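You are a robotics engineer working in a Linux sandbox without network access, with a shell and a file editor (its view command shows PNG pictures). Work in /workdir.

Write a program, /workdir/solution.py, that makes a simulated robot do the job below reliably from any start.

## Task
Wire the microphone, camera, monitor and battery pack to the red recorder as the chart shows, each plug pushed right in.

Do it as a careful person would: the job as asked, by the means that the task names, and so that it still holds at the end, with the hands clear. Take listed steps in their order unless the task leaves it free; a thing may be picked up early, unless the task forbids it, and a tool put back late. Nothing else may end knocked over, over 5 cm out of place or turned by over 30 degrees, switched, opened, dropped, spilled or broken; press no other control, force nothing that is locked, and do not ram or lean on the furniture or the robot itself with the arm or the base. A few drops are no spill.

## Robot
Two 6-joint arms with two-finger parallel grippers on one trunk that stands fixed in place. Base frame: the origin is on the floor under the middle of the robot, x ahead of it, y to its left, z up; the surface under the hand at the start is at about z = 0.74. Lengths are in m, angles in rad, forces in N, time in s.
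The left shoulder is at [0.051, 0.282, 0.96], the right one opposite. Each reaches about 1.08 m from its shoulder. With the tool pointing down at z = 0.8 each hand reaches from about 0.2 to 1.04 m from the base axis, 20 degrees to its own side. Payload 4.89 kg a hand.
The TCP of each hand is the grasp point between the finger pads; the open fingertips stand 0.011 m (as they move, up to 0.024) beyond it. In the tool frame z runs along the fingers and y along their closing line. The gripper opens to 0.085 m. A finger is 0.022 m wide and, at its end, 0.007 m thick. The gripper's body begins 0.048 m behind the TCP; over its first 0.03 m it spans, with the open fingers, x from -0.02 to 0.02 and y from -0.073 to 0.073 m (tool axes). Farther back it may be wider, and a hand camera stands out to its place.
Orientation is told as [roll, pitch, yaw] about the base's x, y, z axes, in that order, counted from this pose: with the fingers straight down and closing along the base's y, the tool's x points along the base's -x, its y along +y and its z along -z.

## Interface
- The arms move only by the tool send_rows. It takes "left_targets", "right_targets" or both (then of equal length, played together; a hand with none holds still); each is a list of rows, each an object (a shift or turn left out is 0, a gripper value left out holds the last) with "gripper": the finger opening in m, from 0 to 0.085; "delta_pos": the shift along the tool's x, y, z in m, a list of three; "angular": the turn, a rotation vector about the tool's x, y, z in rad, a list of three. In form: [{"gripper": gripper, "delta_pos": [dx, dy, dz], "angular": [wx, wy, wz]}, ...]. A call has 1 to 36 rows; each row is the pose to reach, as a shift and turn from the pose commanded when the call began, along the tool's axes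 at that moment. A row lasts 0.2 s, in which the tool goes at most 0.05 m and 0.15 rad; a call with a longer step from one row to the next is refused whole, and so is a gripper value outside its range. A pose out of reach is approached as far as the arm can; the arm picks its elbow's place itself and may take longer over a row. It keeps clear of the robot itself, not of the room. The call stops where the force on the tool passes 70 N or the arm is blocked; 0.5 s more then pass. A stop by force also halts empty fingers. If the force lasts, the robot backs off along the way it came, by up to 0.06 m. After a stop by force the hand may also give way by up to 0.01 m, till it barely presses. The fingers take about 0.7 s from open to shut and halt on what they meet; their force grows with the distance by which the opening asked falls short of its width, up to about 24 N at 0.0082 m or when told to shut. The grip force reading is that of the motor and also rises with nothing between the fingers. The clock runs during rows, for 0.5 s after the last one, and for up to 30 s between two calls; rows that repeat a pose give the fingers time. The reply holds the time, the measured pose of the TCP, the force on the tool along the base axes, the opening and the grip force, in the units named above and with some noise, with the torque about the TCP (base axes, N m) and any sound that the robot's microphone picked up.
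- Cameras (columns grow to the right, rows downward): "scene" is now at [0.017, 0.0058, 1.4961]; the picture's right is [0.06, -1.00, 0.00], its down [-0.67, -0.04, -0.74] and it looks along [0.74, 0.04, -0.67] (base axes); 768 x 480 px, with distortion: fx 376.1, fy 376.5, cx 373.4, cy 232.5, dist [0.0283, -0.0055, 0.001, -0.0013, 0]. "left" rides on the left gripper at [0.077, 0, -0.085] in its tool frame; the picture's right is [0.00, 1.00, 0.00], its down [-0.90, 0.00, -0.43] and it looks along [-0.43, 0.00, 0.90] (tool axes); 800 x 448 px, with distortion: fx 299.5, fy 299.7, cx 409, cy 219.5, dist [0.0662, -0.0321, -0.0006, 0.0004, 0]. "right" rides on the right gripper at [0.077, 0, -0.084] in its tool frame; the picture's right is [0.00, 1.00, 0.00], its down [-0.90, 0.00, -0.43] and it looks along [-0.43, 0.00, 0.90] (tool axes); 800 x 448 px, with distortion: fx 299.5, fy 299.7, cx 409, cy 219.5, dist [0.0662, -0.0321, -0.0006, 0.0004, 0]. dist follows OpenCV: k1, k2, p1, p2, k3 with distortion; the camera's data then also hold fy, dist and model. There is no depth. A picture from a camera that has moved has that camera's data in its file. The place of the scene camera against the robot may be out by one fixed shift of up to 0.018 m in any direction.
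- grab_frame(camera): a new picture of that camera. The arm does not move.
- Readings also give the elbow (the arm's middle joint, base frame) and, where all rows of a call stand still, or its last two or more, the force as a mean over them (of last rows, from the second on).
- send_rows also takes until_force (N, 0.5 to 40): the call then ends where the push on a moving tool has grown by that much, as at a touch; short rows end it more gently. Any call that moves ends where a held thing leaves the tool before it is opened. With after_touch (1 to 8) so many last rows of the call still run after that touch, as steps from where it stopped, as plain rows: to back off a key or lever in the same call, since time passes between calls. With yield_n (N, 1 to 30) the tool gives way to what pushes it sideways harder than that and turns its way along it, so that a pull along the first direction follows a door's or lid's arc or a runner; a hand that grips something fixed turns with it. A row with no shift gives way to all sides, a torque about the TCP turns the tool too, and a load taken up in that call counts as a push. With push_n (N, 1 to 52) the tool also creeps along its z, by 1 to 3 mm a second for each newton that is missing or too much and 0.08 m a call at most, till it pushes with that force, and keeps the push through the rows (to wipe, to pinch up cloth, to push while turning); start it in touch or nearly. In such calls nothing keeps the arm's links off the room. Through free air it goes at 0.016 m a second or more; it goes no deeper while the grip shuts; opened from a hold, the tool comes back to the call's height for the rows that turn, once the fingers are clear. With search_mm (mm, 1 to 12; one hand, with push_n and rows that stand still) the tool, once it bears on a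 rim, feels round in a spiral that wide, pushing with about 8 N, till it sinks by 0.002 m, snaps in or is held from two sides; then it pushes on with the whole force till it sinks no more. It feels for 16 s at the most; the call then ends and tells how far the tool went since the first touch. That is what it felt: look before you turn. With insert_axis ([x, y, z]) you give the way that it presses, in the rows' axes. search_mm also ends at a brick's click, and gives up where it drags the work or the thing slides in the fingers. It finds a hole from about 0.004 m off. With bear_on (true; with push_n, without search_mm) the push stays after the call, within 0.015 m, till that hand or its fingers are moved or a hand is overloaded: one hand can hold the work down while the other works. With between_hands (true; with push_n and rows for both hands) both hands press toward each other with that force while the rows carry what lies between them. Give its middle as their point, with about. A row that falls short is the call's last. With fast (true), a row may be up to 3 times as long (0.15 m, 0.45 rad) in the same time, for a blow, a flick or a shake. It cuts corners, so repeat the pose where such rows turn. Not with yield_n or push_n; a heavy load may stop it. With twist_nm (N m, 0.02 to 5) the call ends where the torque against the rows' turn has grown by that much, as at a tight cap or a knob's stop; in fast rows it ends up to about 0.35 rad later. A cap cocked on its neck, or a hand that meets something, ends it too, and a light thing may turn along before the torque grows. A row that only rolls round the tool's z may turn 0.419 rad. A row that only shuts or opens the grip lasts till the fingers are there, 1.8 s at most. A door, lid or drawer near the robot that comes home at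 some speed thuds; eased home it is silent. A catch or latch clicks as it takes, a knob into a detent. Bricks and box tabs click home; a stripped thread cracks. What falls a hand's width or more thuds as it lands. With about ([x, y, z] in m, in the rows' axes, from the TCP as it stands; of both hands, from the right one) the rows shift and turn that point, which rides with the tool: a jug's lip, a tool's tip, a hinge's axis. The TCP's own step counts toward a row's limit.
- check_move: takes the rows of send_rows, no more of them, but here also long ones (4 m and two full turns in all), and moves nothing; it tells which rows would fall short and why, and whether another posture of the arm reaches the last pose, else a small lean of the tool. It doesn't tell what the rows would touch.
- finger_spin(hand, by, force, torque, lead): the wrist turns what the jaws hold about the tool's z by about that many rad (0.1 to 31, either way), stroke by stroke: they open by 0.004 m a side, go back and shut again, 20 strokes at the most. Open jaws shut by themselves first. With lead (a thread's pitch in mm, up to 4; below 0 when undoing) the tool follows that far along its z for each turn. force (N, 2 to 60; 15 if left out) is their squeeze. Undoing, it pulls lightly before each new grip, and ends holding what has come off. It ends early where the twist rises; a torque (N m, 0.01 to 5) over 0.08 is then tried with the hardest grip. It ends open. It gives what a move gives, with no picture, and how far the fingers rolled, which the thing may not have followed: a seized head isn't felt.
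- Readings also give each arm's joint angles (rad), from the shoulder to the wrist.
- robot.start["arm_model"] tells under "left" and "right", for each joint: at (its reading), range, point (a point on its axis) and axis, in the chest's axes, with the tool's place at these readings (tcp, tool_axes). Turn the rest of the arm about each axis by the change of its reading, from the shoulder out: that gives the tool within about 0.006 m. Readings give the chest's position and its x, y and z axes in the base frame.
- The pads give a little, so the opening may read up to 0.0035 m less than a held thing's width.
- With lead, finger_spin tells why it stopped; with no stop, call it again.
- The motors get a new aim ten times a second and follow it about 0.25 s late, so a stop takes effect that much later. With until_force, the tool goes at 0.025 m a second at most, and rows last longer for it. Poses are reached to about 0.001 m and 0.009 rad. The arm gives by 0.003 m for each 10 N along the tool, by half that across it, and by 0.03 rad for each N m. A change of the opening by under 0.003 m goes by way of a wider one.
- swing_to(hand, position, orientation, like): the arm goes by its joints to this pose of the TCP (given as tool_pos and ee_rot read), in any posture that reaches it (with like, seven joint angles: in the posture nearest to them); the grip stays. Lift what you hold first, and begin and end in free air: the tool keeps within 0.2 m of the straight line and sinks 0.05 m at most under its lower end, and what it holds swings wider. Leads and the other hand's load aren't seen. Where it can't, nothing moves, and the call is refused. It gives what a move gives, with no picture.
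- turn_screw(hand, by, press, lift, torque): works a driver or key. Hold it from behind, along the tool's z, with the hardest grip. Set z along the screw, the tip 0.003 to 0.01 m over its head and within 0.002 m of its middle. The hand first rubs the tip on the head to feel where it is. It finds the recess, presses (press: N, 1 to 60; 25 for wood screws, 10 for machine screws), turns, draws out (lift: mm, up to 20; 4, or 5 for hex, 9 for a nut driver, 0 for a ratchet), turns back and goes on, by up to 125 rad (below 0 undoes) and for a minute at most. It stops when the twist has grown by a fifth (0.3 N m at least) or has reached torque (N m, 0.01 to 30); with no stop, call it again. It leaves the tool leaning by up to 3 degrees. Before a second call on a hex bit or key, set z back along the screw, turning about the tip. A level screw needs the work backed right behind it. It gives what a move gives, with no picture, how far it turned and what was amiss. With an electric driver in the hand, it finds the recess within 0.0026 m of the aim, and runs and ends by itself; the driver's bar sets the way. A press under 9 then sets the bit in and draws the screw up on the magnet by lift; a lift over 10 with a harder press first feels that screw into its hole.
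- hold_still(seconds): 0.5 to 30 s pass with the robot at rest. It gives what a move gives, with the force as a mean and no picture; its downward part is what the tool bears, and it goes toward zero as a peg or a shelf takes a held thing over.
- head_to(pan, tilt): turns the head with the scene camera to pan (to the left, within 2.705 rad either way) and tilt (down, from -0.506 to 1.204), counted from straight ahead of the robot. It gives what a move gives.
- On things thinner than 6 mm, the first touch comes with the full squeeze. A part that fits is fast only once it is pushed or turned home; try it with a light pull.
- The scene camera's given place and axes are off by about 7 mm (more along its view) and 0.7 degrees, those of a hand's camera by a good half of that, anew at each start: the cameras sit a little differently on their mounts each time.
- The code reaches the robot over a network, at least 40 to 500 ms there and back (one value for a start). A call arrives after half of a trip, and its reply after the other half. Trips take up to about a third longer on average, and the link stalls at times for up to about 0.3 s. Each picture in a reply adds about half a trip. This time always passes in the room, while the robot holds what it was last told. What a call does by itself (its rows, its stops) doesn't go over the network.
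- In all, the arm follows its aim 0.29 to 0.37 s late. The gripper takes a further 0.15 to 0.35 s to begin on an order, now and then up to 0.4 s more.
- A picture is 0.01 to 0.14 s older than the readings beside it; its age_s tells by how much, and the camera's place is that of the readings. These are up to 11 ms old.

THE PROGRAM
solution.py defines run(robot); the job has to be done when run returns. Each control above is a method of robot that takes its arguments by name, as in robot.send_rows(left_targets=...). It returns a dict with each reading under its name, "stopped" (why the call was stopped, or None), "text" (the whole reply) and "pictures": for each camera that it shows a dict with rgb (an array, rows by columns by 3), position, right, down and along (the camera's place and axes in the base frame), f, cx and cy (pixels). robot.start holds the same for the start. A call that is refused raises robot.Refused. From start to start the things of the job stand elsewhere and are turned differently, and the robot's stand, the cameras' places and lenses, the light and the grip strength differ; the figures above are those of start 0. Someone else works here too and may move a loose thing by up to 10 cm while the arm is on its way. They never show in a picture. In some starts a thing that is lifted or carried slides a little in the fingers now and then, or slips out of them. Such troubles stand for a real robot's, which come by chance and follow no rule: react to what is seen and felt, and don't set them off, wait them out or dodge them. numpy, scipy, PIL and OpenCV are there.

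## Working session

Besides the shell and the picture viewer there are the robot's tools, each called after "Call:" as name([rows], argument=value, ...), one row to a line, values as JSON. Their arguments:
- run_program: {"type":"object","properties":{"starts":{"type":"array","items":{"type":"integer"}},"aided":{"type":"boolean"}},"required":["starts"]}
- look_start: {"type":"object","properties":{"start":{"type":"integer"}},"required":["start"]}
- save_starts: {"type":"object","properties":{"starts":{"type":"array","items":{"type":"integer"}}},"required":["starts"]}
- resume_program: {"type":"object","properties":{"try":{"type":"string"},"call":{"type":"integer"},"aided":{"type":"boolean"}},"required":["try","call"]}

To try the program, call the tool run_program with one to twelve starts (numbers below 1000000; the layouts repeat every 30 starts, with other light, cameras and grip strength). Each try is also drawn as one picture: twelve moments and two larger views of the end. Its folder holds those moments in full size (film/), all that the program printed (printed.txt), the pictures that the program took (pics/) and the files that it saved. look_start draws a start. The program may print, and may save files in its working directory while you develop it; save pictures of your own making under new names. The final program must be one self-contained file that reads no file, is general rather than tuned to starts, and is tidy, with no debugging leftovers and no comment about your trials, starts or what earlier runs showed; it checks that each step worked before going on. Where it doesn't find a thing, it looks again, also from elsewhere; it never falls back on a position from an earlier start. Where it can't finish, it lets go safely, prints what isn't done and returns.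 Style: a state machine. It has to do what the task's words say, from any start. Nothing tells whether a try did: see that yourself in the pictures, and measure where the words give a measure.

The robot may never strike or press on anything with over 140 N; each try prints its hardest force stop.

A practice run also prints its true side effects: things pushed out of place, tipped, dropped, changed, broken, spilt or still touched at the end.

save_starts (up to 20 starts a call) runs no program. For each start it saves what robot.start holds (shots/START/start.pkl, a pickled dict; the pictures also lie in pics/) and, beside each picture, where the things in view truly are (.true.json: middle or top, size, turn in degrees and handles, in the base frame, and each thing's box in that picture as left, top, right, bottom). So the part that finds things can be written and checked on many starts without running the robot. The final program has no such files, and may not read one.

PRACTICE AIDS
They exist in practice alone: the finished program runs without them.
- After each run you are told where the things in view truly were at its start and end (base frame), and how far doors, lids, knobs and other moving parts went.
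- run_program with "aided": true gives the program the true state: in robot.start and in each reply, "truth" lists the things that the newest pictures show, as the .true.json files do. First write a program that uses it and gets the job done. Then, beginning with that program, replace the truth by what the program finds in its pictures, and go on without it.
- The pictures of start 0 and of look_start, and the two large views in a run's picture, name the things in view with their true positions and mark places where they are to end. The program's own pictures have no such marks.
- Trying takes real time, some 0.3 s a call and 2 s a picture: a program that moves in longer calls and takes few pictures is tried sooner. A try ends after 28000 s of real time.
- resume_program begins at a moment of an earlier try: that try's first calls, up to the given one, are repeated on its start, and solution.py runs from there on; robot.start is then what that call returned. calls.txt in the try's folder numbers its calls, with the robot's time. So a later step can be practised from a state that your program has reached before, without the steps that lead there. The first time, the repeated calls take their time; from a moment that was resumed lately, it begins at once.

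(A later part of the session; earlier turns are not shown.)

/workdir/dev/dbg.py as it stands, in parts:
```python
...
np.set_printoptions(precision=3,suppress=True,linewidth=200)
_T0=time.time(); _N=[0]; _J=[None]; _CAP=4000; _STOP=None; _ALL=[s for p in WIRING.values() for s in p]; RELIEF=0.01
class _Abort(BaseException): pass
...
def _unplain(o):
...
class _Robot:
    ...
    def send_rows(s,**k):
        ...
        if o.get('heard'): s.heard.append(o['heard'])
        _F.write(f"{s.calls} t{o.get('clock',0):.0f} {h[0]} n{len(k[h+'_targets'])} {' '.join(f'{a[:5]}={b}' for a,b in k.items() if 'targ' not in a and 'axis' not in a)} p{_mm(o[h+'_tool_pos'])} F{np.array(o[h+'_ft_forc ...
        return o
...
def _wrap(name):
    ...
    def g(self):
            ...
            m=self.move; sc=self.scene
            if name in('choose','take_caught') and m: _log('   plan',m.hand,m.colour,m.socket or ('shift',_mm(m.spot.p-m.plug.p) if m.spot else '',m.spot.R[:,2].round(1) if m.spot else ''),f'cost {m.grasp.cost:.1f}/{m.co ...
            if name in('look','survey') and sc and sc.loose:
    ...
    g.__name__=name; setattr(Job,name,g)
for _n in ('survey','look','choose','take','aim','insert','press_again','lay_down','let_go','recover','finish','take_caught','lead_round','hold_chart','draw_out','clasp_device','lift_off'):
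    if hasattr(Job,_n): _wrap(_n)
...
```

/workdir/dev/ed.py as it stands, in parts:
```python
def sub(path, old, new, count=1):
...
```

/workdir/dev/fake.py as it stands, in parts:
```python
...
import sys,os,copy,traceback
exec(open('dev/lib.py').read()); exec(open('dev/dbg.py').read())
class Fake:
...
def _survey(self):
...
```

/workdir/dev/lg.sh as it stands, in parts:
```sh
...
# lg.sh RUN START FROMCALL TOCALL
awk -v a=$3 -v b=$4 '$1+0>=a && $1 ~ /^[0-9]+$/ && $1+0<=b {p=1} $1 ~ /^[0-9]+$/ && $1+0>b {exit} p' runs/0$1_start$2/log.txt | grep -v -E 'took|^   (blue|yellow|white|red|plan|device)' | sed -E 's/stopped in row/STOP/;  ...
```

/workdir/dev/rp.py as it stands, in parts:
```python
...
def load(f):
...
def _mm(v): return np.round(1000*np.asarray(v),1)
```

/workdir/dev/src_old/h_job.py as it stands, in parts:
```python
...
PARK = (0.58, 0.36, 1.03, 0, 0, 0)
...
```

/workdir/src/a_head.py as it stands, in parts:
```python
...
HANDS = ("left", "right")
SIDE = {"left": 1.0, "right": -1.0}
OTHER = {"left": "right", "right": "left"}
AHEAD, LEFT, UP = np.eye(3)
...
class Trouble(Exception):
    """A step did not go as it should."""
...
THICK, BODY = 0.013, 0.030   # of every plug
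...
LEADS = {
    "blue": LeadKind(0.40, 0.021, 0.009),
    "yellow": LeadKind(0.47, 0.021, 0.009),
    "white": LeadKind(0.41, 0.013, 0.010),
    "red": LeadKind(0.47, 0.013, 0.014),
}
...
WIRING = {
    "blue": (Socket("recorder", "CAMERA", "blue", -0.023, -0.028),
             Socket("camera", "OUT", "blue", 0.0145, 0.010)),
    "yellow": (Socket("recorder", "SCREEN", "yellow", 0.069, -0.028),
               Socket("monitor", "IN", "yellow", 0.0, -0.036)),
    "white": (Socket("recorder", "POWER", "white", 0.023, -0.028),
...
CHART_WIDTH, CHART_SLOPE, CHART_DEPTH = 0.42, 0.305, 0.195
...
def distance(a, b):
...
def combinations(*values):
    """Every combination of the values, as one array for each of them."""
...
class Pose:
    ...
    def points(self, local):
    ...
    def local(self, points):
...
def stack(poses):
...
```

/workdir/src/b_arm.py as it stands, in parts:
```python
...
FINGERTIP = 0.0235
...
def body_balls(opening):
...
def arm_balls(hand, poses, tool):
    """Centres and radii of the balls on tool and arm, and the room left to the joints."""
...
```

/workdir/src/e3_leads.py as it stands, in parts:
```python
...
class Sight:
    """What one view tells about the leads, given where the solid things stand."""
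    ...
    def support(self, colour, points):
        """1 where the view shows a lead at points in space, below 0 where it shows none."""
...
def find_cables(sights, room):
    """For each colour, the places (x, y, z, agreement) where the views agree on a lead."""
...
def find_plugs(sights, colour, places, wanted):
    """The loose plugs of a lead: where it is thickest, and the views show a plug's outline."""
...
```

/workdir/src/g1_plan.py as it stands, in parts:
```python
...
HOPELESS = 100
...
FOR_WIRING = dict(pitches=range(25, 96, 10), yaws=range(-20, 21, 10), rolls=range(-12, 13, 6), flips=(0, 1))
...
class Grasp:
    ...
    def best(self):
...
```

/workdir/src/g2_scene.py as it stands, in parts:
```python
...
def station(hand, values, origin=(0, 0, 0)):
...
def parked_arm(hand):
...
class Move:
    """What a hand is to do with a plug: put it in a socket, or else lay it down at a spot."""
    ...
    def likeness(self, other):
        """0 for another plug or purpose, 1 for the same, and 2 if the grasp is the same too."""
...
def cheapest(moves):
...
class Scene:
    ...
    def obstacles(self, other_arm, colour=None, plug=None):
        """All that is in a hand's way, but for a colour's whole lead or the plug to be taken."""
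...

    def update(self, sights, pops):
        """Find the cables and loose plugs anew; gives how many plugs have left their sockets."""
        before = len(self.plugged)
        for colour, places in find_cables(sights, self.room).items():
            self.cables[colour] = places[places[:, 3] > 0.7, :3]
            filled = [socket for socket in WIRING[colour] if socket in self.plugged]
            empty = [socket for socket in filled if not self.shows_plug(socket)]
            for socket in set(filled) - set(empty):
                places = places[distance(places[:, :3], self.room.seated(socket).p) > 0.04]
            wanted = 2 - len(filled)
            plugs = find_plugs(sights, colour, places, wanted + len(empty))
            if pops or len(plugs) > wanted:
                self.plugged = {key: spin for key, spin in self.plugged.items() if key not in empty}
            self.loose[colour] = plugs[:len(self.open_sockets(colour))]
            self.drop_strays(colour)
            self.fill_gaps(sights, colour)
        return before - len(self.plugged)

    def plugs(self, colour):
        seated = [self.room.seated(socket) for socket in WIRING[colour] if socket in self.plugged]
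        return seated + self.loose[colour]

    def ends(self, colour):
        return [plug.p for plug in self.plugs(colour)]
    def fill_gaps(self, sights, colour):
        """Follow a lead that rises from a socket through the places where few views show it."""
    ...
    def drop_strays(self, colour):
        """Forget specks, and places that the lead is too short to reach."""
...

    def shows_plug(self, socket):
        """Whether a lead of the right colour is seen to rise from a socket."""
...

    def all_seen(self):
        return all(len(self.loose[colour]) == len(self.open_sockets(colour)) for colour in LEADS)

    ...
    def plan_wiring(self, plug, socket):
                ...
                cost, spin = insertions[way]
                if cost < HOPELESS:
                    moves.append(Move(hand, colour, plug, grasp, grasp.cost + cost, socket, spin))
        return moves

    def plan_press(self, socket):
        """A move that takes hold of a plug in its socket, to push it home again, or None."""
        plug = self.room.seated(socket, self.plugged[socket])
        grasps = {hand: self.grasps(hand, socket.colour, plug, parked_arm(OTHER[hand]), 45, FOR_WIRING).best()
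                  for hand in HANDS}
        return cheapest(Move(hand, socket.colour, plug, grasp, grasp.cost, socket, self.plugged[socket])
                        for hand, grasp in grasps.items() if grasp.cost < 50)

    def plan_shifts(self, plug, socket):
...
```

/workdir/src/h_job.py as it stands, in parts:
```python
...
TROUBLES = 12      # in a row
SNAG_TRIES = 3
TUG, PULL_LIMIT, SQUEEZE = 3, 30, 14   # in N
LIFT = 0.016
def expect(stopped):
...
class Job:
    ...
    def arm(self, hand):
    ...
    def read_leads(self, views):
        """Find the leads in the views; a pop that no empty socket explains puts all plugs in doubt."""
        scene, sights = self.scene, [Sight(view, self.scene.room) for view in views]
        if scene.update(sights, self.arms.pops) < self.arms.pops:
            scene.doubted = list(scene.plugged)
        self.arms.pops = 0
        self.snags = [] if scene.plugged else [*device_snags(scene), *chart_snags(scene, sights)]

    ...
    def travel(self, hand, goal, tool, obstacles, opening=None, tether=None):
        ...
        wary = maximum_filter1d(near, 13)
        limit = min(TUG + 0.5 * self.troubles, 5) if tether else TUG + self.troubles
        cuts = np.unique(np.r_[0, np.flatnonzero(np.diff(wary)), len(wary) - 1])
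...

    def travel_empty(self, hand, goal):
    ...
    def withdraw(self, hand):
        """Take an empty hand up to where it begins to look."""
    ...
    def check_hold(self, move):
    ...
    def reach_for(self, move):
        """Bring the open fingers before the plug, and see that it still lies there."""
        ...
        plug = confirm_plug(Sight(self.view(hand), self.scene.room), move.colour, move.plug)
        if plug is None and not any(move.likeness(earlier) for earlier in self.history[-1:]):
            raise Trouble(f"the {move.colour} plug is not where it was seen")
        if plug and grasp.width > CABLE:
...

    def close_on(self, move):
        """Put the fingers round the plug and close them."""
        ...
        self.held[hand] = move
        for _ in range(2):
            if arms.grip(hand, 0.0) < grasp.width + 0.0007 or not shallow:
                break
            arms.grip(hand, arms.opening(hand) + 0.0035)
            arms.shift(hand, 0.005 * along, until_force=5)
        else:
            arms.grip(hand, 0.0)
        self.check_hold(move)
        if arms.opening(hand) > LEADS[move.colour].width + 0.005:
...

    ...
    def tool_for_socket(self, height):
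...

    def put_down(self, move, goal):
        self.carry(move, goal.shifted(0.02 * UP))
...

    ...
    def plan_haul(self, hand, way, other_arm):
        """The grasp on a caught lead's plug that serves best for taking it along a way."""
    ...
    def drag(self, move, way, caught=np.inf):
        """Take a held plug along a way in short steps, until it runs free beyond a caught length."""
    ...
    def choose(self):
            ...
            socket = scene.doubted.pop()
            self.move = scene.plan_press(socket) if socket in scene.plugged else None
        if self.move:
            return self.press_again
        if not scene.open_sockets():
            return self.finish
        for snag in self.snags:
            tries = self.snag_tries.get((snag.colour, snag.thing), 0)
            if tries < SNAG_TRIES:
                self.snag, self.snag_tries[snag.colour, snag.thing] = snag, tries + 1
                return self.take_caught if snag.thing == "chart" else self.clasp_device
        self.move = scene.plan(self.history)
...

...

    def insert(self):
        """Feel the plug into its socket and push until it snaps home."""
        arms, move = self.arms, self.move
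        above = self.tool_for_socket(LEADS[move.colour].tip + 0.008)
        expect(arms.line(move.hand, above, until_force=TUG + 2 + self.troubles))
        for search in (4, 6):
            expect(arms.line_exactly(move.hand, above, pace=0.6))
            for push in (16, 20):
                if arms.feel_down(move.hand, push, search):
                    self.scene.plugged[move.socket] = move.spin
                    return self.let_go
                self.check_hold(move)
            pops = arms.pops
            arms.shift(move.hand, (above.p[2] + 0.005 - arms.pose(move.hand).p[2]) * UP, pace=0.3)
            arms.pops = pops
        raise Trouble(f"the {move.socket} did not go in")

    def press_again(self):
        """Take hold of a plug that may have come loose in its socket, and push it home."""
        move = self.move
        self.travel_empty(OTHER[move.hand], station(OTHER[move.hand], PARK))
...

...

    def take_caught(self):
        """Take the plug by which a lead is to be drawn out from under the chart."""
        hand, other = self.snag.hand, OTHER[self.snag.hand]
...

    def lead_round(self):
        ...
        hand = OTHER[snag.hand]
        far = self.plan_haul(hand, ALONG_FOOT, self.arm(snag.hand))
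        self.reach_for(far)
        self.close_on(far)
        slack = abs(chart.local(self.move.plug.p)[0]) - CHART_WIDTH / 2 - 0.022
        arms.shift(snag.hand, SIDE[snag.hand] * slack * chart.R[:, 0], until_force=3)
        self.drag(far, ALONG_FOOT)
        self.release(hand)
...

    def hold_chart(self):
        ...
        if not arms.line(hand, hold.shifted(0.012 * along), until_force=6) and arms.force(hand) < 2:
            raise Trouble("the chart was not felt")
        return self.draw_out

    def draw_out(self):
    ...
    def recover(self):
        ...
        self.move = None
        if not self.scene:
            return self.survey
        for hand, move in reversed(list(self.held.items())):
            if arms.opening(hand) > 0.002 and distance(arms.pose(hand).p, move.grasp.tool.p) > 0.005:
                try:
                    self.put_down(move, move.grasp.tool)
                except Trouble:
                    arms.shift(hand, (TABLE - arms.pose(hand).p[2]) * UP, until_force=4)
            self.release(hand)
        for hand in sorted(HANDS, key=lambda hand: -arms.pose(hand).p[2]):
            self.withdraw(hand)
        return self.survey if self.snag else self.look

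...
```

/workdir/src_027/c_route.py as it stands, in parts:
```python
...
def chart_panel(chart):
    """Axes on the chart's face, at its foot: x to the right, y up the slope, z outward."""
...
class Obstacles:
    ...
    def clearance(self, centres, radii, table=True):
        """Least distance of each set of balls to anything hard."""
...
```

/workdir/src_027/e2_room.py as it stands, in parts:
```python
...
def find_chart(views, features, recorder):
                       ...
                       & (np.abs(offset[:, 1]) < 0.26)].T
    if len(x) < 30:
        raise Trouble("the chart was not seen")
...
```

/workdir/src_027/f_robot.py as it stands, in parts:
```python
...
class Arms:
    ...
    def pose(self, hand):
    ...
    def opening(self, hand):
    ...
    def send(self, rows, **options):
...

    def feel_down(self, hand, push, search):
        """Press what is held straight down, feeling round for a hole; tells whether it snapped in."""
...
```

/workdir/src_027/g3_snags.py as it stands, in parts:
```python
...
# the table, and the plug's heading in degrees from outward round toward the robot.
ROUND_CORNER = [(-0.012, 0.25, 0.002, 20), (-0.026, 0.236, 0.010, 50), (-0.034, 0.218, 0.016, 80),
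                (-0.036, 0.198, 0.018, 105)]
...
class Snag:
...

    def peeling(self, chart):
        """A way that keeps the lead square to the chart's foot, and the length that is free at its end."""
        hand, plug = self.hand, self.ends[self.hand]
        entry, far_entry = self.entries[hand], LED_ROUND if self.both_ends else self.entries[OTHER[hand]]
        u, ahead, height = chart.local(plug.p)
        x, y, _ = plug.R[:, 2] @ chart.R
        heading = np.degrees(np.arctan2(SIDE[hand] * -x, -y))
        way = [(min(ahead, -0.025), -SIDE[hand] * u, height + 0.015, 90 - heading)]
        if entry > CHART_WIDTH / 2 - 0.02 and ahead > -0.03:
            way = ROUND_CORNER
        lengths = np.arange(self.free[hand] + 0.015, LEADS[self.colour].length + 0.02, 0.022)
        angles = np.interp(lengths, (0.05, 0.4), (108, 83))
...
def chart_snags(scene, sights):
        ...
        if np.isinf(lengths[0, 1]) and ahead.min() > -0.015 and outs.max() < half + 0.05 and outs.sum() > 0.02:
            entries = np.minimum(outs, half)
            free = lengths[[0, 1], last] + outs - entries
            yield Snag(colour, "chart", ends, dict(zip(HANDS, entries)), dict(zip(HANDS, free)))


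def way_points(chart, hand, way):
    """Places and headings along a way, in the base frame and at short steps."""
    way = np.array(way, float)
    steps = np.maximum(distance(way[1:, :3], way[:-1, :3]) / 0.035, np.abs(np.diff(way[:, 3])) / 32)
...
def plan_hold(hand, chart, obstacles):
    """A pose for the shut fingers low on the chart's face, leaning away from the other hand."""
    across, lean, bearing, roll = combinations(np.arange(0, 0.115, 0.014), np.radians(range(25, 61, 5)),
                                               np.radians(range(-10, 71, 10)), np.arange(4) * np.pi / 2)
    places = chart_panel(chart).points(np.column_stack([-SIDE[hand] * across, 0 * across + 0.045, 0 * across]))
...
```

```bash
cd /workdir && cp -r src src_028 && cat > /tmp/e1.py <<'EOF'
exec(open('/workdir/dev/ed.py').read())
g='src/g2_scene.py'
s=open(g).read(); a=s.index('    def update(self, sights, pops):'); b=s.index('    def plugs(self, colour):')
open(g,'w').write(s[:a]+'''    def update(self, sights, pops):
        """Find the cables and loose plugs anew; a pop that no empty socket explains puts all in doubt."""
        found = find_cables(sights, self.room)
        self.cables = {colour: places[places[:, 3] > 0.7, :3] for colour, places in found.items()}
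        signs = {socket: self.sign_of_plug(sights, socket) for socket in self.plugged}
        for colour, places in found.items():
            filled = sorted(set(WIRING[colour]) & set(signs), key=signs.get)
            suspects = [socket for socket in filled if pops and signs[socket] < 0.9]
            for socket in filled:
                apart = distance(places[:, :3], self.room.seated(socket).p)
                places = places[apart > (0.02 if socket in suspects else 0.04)]
            wanted = 2 - len(filled)
            self.loose[colour] = [
                plug for plug in find_plugs(sights, colour, places, wanted + len(suspects))
                if all(distance(plug.p, self.room.seated(socket).p) > 0.015 for socket in filled)]
            for socket in suspects[:max(len(self.loose[colour]) - wanted, 0)]:
                del self.plugged[socket]
            self.drop_strays(colour)
            self.fill_gaps(sights, colour)
        if len(signs) - len(self.plugged) < pops:
            self.doubted = sorted(self.plugged, key=lambda socket: signs[socket] < 0)

'''+s[b:])
s=open(g).read(); a=s.index('    def shows_plug(self, socket):'); b=s.index('    def all_seen(self):')
open(g,'w').write(s[:a]+'''    def sign_of_plug(self, sights, socket):
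        """1 or more if a lead of the right colour is seen to rise from a socket, below 0 if not."""
        seated = self.room.seated(socket)
        x, y, z = (self.cables[socket.colour] - seated.p).T
        if np.any((z > -0.005) & (z < 0.08) & (np.hypot(x, y) < 0.008 + 0.35 * z)):
            return 1.0
        stem = seated.points(np.outer(np.linspace(-0.035, 0.005, 9), UP))
        return sum(sight.support(socket.colour, stem).mean() for sight in sights)

'''+s[b:])
sub(g,'''                if cost < HOPELESS:
                    moves.append(''','''                cost += LEADS[colour].flat * (grasp.roll / 0.11) ** 2
                if cost < HOPELESS:
                    moves.append(''')
sub(g,'''    def plan_press(self, socket):
        """A move that takes hold of a plug in its socket, to push it home again, or None."""
        plug = self.room.seated(socket, self.plugged[socket])
        grasps = {hand: self.grasps(hand, socket.colour, plug, parked_arm(OTHER[hand]), 45, FOR_WIRING).best()
                  for hand in HANDS}
        return cheapest(Move(hand, socket.colour, plug, grasp, grasp.cost, socket, self.plugged[socket])
                        for hand, grasp in grasps.items() if grasp.cost < 50)
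''','''    def plan_press(self, socket, history):
        """A move that takes hold of a plug in its socket, to push it home again, or None."""
        colour, spin = socket.colour, self.plugged[socket]
        plug, moves = self.room.seated(socket, spin), []
        for hand in HANDS:
            grasps = self.grasps(hand, colour, plug, parked_arm(OTHER[hand]), 45, FOR_WIRING)
            moves += [Move(hand, colour, plug, grasps[k], grasps.cost[k], socket, spin)
                      for k in np.flatnonzero(grasps.cost < 50)]
        for move in moves:
            move.cost += 5 * sum(move.likeness(earlier) for earlier in history)
        return cheapest(moves)
''')
h='src/h_job.py'
sub(h,'''        """Find the leads in the views; a pop that no empty socket explains puts all plugs in doubt."""
        scene, sights = self.scene, [Sight(view, self.scene.room) for view in views]
        if scene.update(sights, self.arms.pops) < self.arms.pops:
            scene.doubted = list(scene.plugged)
''','''        scene, sights = self.scene, [Sight(view, self.scene.room) for view in views]
        scene.update(sights, self.arms.pops)
''')
sub(h,"limit = min(TUG + 0.5 * self.troubles, 5) if tether else TUG + self.troubles","limit = min(TUG + 1 + 0.5 * self.troubles, 5.5) if tether else TUG + self.troubles")
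sub(h,'''        if plug is None and not any(move.likeness(earlier) for earlier in self.history[-1:]):
''','''        seen_twice = any(move.likeness(earlier) for earlier in self.history[-1:])
        if plug is None and not seen_twice and move.socket not in self.scene.plugged:
''')
sub(h,"scene.plan_press(socket) if","scene.plan_press(socket, self.history) if")
s=open(h).read(); a=s.index('    def insert(self):'); b=s.index('    def press_again(self):')
open(h,'w').write(s[:a]+'''    def insert(self):
        """Feel the plug into its socket and push until it snaps home."""
        arms, move = self.arms, self.move
        above = self.tool_for_socket(LEADS[move.colour].tip + 0.008)
        touches = arms.line(move.hand, above, until_force=TUG + 2 + self.troubles)
        if distance(arms.pose(move.hand).p, above.p) > 0.025:
            expect(touches)
        for search in (4, 6):
            if not touches:
                expect(arms.line_exactly(move.hand, above, pace=0.6))
            if self.push_in(search):
                return self.let_go
            touches = self.sticks(above.p[2] + 0.005)
            if touches:
                self.shift_grip()
                if self.push_in(2):
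                    return self.let_go
        raise Trouble(f"the {move.socket} did not go in")

'''+s[b:])
sub(h,'''    def put_down(self, move, goal):''','''    def push_in(self, search):
        move = self.move
        for push in (16, 20):
            if self.arms.feel_down(move.hand, push, search):
                self.scene.plugged[move.socket] = move.spin
                return True
            self.check_hold(move)
        return False

    def sticks(self, height):
        """Lift a plug that did not go home; tells whether it is stuck part of the way in."""
        arms, hand, pops = self.arms, self.move.hand, self.arms.pops
        arms.shift(hand, 0.003 * UP)
        stuck = arms.shift(hand, max(height - arms.pose(hand).p[2], 0.002) * UP, until_force=TUG)
        arms.pops = pops
        return stuck

    def shift_grip(self):
        """Let a plug that sticks askew in its socket right itself, and take it anew."""
        arms, hand = self.arms, self.move.hand
        arms.grip(hand, arms.opening(hand) + 0.007)
        arms.line(hand, self.tool_for_socket(0.004), until_force=TUG + 1)
        arms.grip(hand, 0.0)
        self.check_hold(self.move)

    def put_down(self, move, goal):''')
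sub(h,'''        if self.move:
            self.history.append(self.move)
        self.move = None
        if not self.scene:
            return self.survey
        for hand, move in reversed(list(self.held.items())):
            if arms.opening(hand) > 0.002 and distance(arms.pose(hand).p, move.grasp.tool.p) > 0.005:
''','''        if not self.scene:
            return self.survey
        if self.move:
            if self.move.socket in self.scene.plugged and not any(map(self.move.likeness, self.history[-2:])):
                self.scene.doubted.insert(0, self.move.socket)
            self.history.append(self.move)
        self.move = None
        for hand, move in reversed(list(self.held.items())):
            if arms.opening(hand) < 0.002:
                self.scene.plugged.pop(move.socket, None)
            elif distance(arms.pose(hand).p, move.grasp.tool.p) > 0.005:
''')
sub('src/e2_room.py','if len(x) < 30:','if len(x) < 15:')
k='src/g3_snags.py'
sub(k,'''            entries = np.minimum(outs, half)
            free = lengths[[0, 1], last] + outs - entries
''','''            entries = np.minimum(outs, half)
            free = lengths[[0, 1], last] + outs - entries
            # A lead that leaves its plug right behind a corner is hooked there, whatever is seen beyond.
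            for k, hand in enumerate(HANDS):
                u, ahead, _ = chart.local(ends[hand].p - 0.04 * ends[hand].R[:, 2])
                if ahead > -0.002 and abs(abs(u) - half) < 0.02:
                    entries[k], free[k] = half, abs(u) - half + 0.04
''')
sub(k,'''combinations(np.arange(0, 0.115, 0.014), np.radians(range(25, 61, 5)),
                                               np.radians(range(-10, 71, 10)), np.arange(4) * np.pi / 2)''','''combinations(np.arange(0, 0.16, 0.014), np.radians(range(25, 71, 5)),
                                               np.radians(range(-20, 71, 10)), np.arange(4) * np.pi / 2)''')
EOF
cat dev/ed.py; python3 /tmp/e1.py && dev/mk.sh && cat > /tmp/ph.py <<'EOF'
exec(open('dev/lib.py').read()); exec(open('dev/rp.py').read())
for f in ('028_start163/001','028_start163/005','028_start163/009','027_start131/001','028_start176/001','028_start171/001'):
    d=pickle.load(open(f'runs/{f}_survey.pkl','rb')); sc=_unplain(d['after'])['scene']; ch=sc.room.chart
    for h in HANDS:
        try:
            P=plan_hold(h,ch,sc.obstacles(parked_arm(OTHER[h]))); c,r,room=arm_balls(h,stack([P]),body_balls(0)); print(f,h,_mm(ch.local(P.p+FINGERTIP*P.R[:,2])),P.R[:,2].round(2),_mm(room),_mm(sc.obstacles(parked_arm(OTHER[h])).clearance(c,r)))
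        except Trouble as e: print(f,e)
EOF
python3 /tmp/ph.py
```

```text
def sub(path, old, new, count=1):
    path='/workdir/src/'+path if '/' not in path else path
    s=open(path).read()
    assert s.count(old)>=1, (path, old)
    assert count!=1 or s.count(old)==1, (path, old, s.count(old))
    open(path,'w').write(s.replace(old,new))
028_start163/001 left [-126.    22.5   39. ] [ 0.63 -0.11 -0.77] [13.5] [10.8]
028_start163/001 right [70.  22.5 39. ] [ 0.61  0.35 -0.71] [15.3] [20.1]
028_start163/005 left [-112.    22.5   39. ] [ 0.7  -0.12 -0.71] [15.4] [3.3]
028_start163/005 right [70.  22.5 39. ] [ 0.61  0.35 -0.71] [16.2] [18.9]
028_start163/009 left [-126.    22.5   39. ] [ 0.7  -0.12 -0.71] [18.1] [3.6]
028_start163/009 right [70.  22.5 39. ] [ 0.61  0.35 -0.71] [16.3] [18.7]
027_start131/001 the left hand finds no place to hold the chart
027_start131/001 right [56.  22.5 39. ] [ 0.61  0.35 -0.71] [23.8] [20.5]
028_start176/001 left [-140.    22.5   39. ] [ 0.61 -0.35 -0.71] [25.5] [14.7]
028_start176/001 right [70.  22.5 39. ] [ 0.66  0.24 -0.71] [16.1] [20.1]
028_start171/001 left [-56.   22.5  39. ] [ 0.5  -0.29 -0.82] [72.3] [19.3]
028_start171/001 right [56.  22.5 39. ] [ 0.44  0.37 -0.82] [78.9] [16.2]
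```

```bash
cd /workdir && for f in runs/02[5-8]_start*/log.txt; do grep -B1 -H 'hold more' $f | grep -v TROUBLE | sed -E 's/.*runs.(0..)_start([0-9]+).log.txt.([0-9]+) .* (w0\.[0-9]+).*/\1:\2:\3 \4/' | grep -v '^--' | paste - <(grep 'hold more' $f | awk '{print $7}'); done; cat runs/02[78]_start*/log.txt | grep TROUBLE | sed -E 's/(blue|red|white|yellow)/C/; s/(left|right)/H/; s/row [0-9]+/row/; s/[0-9.]+ N/x N/' | cut -c9-100 | sort | uniq -c | sort -rn
```

```text
026:115:83 w0.0185	the
026:115:113 w0.0187	the
027:125:659 w0.0181	the
027:125:729 w0.0192	the
027:137:235 w0.0339	the
027:137:343 w0.0339	the
027:137:405 w0.0336	the
027:144:439 w0.0182	the
028:157:414 w0.0187	the
028:157:438 w0.0185	the
028:163:80 w0.0185	the
     65 no loose plug is seen within reach
     21 a move was stopped: stopped in row (H hand): the force on the tool changed by as much as was
     20 the fingers met something on their way to the plug
     14 the C plug is not in the fingers
     12 the H hand is not empty
     11 the recorder was not found
     11 the microphone has moved
      9 the fingers hold more than the C plug
      7 the C plug is not where it was seen
      5 the monitor has moved
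      5 a move was stopped: stopped in row (H hand): the held thing left the tool; the commanded pos
      4 the C plug in recorder SCREEN did not go in
      4 the C plug in monitor IN did not go in
      4 the C plug in camera OUT did not go in
      4 the C plug in battery OUT did not go in
      4 no clear way for the H hand
      3 the C plug in recorder MIC did not go in
      2 the recorder has moved
      2 the C plug in microphone OUT did not go in
      1 the chart was not seen
      1 the H hand finds no place to hold the chart
      1 the C plug in recorder POWER did not go in
      1 a move was stopped: stopped in row (H hand): the force on the tool passed its limit at x N (
```

```bash
cd /workdir && cat > /tmp/e2.py <<'EOF'
exec(open('/workdir/dev/ed.py').read())
k='src/g3_snags.py'; h='src/h_job.py'
sub(k,"np.arange(0, 0.16, 0.014)","np.arange(0, 0.19, 0.014)")
sub(k,'''ROUND_CORNER = [''','''NEARER = [(-0.010, 0.25, 0.001, 20), (-0.025, 0.237, 0, 62)]
ROUND_CORNER = [''')
sub(k,'''    def peeling(self, chart):
        """A way that keeps the lead square to the chart's foot, and the length that is free at its end."""
        hand, plug = self.hand, self.ends[self.hand]
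        entry, far_entry = self.entries[hand], LED_ROUND if self.both_ends else self.entries[OTHER[hand]]
        u, ahead, height = chart.local(plug.p)
        x, y, _ = plug.R[:, 2] @ chart.R
        heading = np.degrees(np.arctan2(SIDE[hand] * -x, -y))
        way = [(min(ahead, -0.025), -SIDE[hand] * u, height + 0.015, 90 - heading)]
        if entry > CHART_WIDTH / 2 - 0.02 and ahead > -0.03:
            way = ROUND_CORNER
''','''    def heading(self, hand, chart):
        x, y, _ = self.ends[hand].R[:, 2] @ chart.R
        return np.degrees(np.arctan2(-y, -SIDE[hand] * x))

    def rest_of(self, way, hand, chart):
        """The part of a way round a corner that a plug still has before it."""
        return list(itertools.dropwhile(lambda place: place[3] < min(self.heading(hand, chart), 100), way))

    def peeling(self, chart):
        """A way that keeps the lead square to the chart's foot, and the length that is free at its end."""
        hand = self.hand
        entry, far_entry = self.entries[hand], LED_ROUND if self.both_ends else self.entries[OTHER[hand]]
        u, ahead, height = chart.local(self.ends[hand].p)
        way = [(min(ahead, -0.025), -SIDE[hand] * u, height + 0.015, self.heading(hand, chart))]
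        if entry > CHART_WIDTH / 2 - 0.02 and ahead > -0.04:
            way = self.rest_of(ROUND_CORNER, hand, chart)
''')
sub(h,"SNAG_TRIES = 3","SNAG_TRIES = 5")
sub(h,"TUG, PULL_LIMIT, SQUEEZE = 3, 30, 14   # in N","TUG, HOLD, PULL_LIMIT, SQUEEZE = 3, 6, 30, 14   # in N")
sub(h,'''return self.take_caught if snag.thing == "chart"''','''return self.draw_nearer if snag.thing == "chart"''')
sub(h,'''    def take_caught(self):
''','''    def draw_nearer(self):
        """Bring a caught lead's plugs before the chart's corners if they lie too far off for a firm hold."""
        snag, chart, following = self.snag, self.scene.room.chart, self.take_caught
        for hand in HANDS if snag.both_ends else [snag.hand]:
            if snag.entries[hand] < CHART_WIDTH / 2 - 0.03 or snag.heading(hand, chart) > 30:
                continue
            move = self.plan_haul(hand, NEARER, parked_arm(OTHER[hand]))
            if abs(move.grasp.roll) > 0.25:
                self.move, following = move, self.survey
                self.travel_empty(OTHER[hand], station(OTHER[hand], PARK))
                self.reach_for(move)
                self.close_on(move)
                self.drag(move, NEARER)
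                self.arms.grip(hand, THICK + 0.01)
                del self.held[hand]
                self.withdraw(hand)
        return following

    def take_caught(self):
''')
sub(h,'''        far = self.plan_haul(hand, ALONG_FOOT, self.arm(snag.hand))
''','''        way = snag.rest_of(ALONG_FOOT, hand, chart)
        far = self.plan_haul(hand, way, self.arm(snag.hand))
''')
sub(h,'''        slack = abs(chart.local(self.move.plug.p)[0]) - CHART_WIDTH / 2 - 0.022
''','''        slack = max(abs(chart.local(self.move.plug.p)[0]) - CHART_WIDTH / 2 - 0.022, 0)
''')
sub(h,"self.drag(far, ALONG_FOOT)","self.drag(far, way)")
sub(h,'''            raise Trouble("the chart was not felt")
''','''            raise Trouble("the chart was not felt")
        arms.bear_on(hand, HOLD, -chart_panel(self.scene.room.chart).R[:, 2])
''')
sub('src/f_robot.py','''    def feel_down(self''','''    def bear_on(self, hand, push, direction):
        """Keep pressing on what the hand touches, until the hand is moved."""
        self.send({hand: [{}] * 8}, push_n=push, bear_on=True,
                  insert_axis=(self.pose(hand).R.T @ direction).tolist())

    def feel_down(self''')
sub(h,'''        for _ in range(2):
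            if arms.grip(hand, 0.0) < grasp.width + 0.0007 or not shallow:
                break
            arms.grip(hand, arms.opening(hand) + 0.0035)
            arms.shift(hand, 0.005 * along, until_force=5)
''','''        for _ in range(2):
            excess = arms.grip(hand, 0.0) - grasp.width
            on_edge = 0.003 < excess < 0.0065 and not LEADS[move.colour].flat
            if not on_edge and (excess < 0.0007 or not shallow):
                break
            arms.grip(hand, arms.opening(hand) + 0.0035)
            arms.shift(hand, 0.005 * (grasp.tool.R[:, 1] if on_edge else along), until_force=5)
''')
d='dev/dbg.py'
sub(d,"'take_caught','lead_round'","'draw_nearer','take_caught','lead_round'")
sub(d,"if name in('choose','take_caught') and m","if name in('choose','take_caught','draw_nearer') and m")
sub(d,"_STOP=None","_STOP='snags'")
sub(d,'''F{np.array(o[h+'_ft_force']).round(1)} T''','''F{np.array(o[h+'_ft_force']).round(1)} o{np.linalg.norm(o[OTHER[h]+'_ft_force']):.0f} T''')
EOF
python3 /tmp/e2.py && dev/mk.sh && cat dev/fake.py | head -60; time python3 dev/fake.py 13 2>&1 | tail -5
```

```text
# smoke test: kinematic fake robot, vision stubbed by the surveyed scene
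import sys,os,copy,traceback
exec(open('dev/lib.py').read()); exec(open('dev/dbg.py').read())
class Fake:
    class Refused(Exception): pass
    def __init__(s,n,fail):
        s.start=pickle.load(open(f'/workdir/shots/{n}/start.pkl','rb')); s.cur={k:v for k,v in s.start.items() if k!='pictures'}; s.t=0; s.fail=fail; s.rng=np.random.default_rng(n)
        s.scene,s.snags=_unplain(pickle.load(open(f'/workdir/data/snag{n}.pkl','rb'))); s.loose={c:list(v) for c,v in s.scene.loose.items()}; s.held={}; s.moved=set()
    def send_rows(s,**kw):
        c=dict(s.cur,stopped=None,heard=None); J=_J[0]
        for h in HANDS:
            rows=kw.get(h+'_targets')
            if not rows: continue
            n=len(rows); assert n<=36
            R=Rotation.from_euler('xyz',c[h+'_ee_rot']).as_matrix()@FINGERS_DOWN; p=np.array(c[h+'_tool_pos']); lp=np.zeros(3); lr=Rotation.identity(); g=None
            for r in rows:
                dp=np.array(r.get('delta_pos',[0,0,0])); dr=Rotation.from_rotvec(r.get('angular',[0,0,0]))
                assert np.linalg.norm(dp-lp)<=0.05 and (lr.inv()*dr).magnitude()<=0.15,(dp,lp,(lr.inv()*dr).magnitude())
                s.t+=max(0.2,np.linalg.norm(dp-lp)/0.025 if 'until_force' in kw else 0); lp,lr=dp,dr
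                if 'gripper' in r: g=r['gripper']; assert 0<=g<=0.085
            T=Pose(p+R@lp,R@lr.as_matrix())
            if 'until_force' in kw and J.snag and J.move and h!=J.move.hand and h not in s.held and c[h+'_gripper_width']<0.001 and kw['until_force']==6: c['stopped']='touch'
            if g is not None:
                if g==0 and h not in s.held and c[h+'_gripper_width']>0.001:
                    near=[(distance(q.p,T.p+FINGERTIP*T.R[:,2]),col,i) for col in LEADS for i,q in enumerate(s.loose[col])]
                    if near and min(near)[0]<0.12 and h in J.held:
                        _,col,i=min(x for x in near if x[1]==J.held[h].colour); s.held[h]=(col,T.inverse()@s.loose[col].pop(i),J.held[h].grasp.width); s.moved.add(col)
                if g>0 and h in s.held and g>s.held[h][2]:
                    col,P,_=s.held.pop(h); P=T@P
                    if not s.__dict__.pop('snapped',0): s.loose[col].append(Pose(np.r_[P.p[:2],TABLE+THICK/2],frame(level(P.R[:,2]),UP)))
                c[h+'_gripper_width']=max(g,s.held[h][2]-0.0005 if h in s.held else 0)
            if 'search_mm' in kw:
                s.t+=8
                if s.rng.random()>s.fail: c['heard']='snap'; s.snapped=1
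            c[h+'_tool_pos']=list(T.p); c[h+'_ee_rot']=list(Rotation.from_matrix(T.R@FINGERS_DOWN.T).as_euler('xyz'))
        both=J.snag and J.snag.thing!='chart' and 'left_targets' in kw and 'right_targets' in kw and len(kw['left_targets'])==1
        if both: s.moved.add(J.snag.colour)
        for h in HANDS: c[h+'_ft_force']=[0,15*bool(both),0]
        s.t+=0.9; c['clock']=s.t; s.cur=c; return c
def _survey(self):
    self.tour(SURVEY); F=self.arms.robot.r
    if not self.scene: self.scene=F.scene
    self.read_leads([]); return self.choose
def _read(self,views):
    F=self.arms.robot.r; sc=self.scene
    for c in LEADS:
        sc.loose[c]=list(F.loose[c])
    self.snags=[x for x in F.snags if x.colour not in F.moved]
    for x in self.snags:
        x.ends=ends_of(sc.loose[x.colour])
Job.survey=_survey; _survey.__name__='survey'; _wrap('survey'); Job.read_leads=_read; Job.view=lambda s,h: None
Sight=lambda *a: None; confirm_plug=lambda s,c,p: p; locate=lambda v,n,p,r: p; find_device=lambda v,n,p,r:(p,1.0); _truth=lambda *a: []
fail=float(os.environ.get('FAIL',0))
for n in map(int,sys.argv[1:]):
    os.makedirs(f'/tmp/f{n}',exist_ok=True); os.chdir(f'/tmp/f{n}'); os.system('rm -f *.pkl'); _T0=time.time(); _N[0]=0; t=time.process_time(); r=Fake(n,fail); print('---',n,flush=True)
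    try: run(r)
    except Exception: traceback.print_exc()
    print('sim',round(r.t),'cpu',round(time.process_time()-t),flush=True)
--- 13
plugged 0 setbacks 0 calls 30 [] real 2s cpu 3s
sim 86 cpu 2
real	0m2.928s
user	0m2.880s
sys	0m0.182s
```

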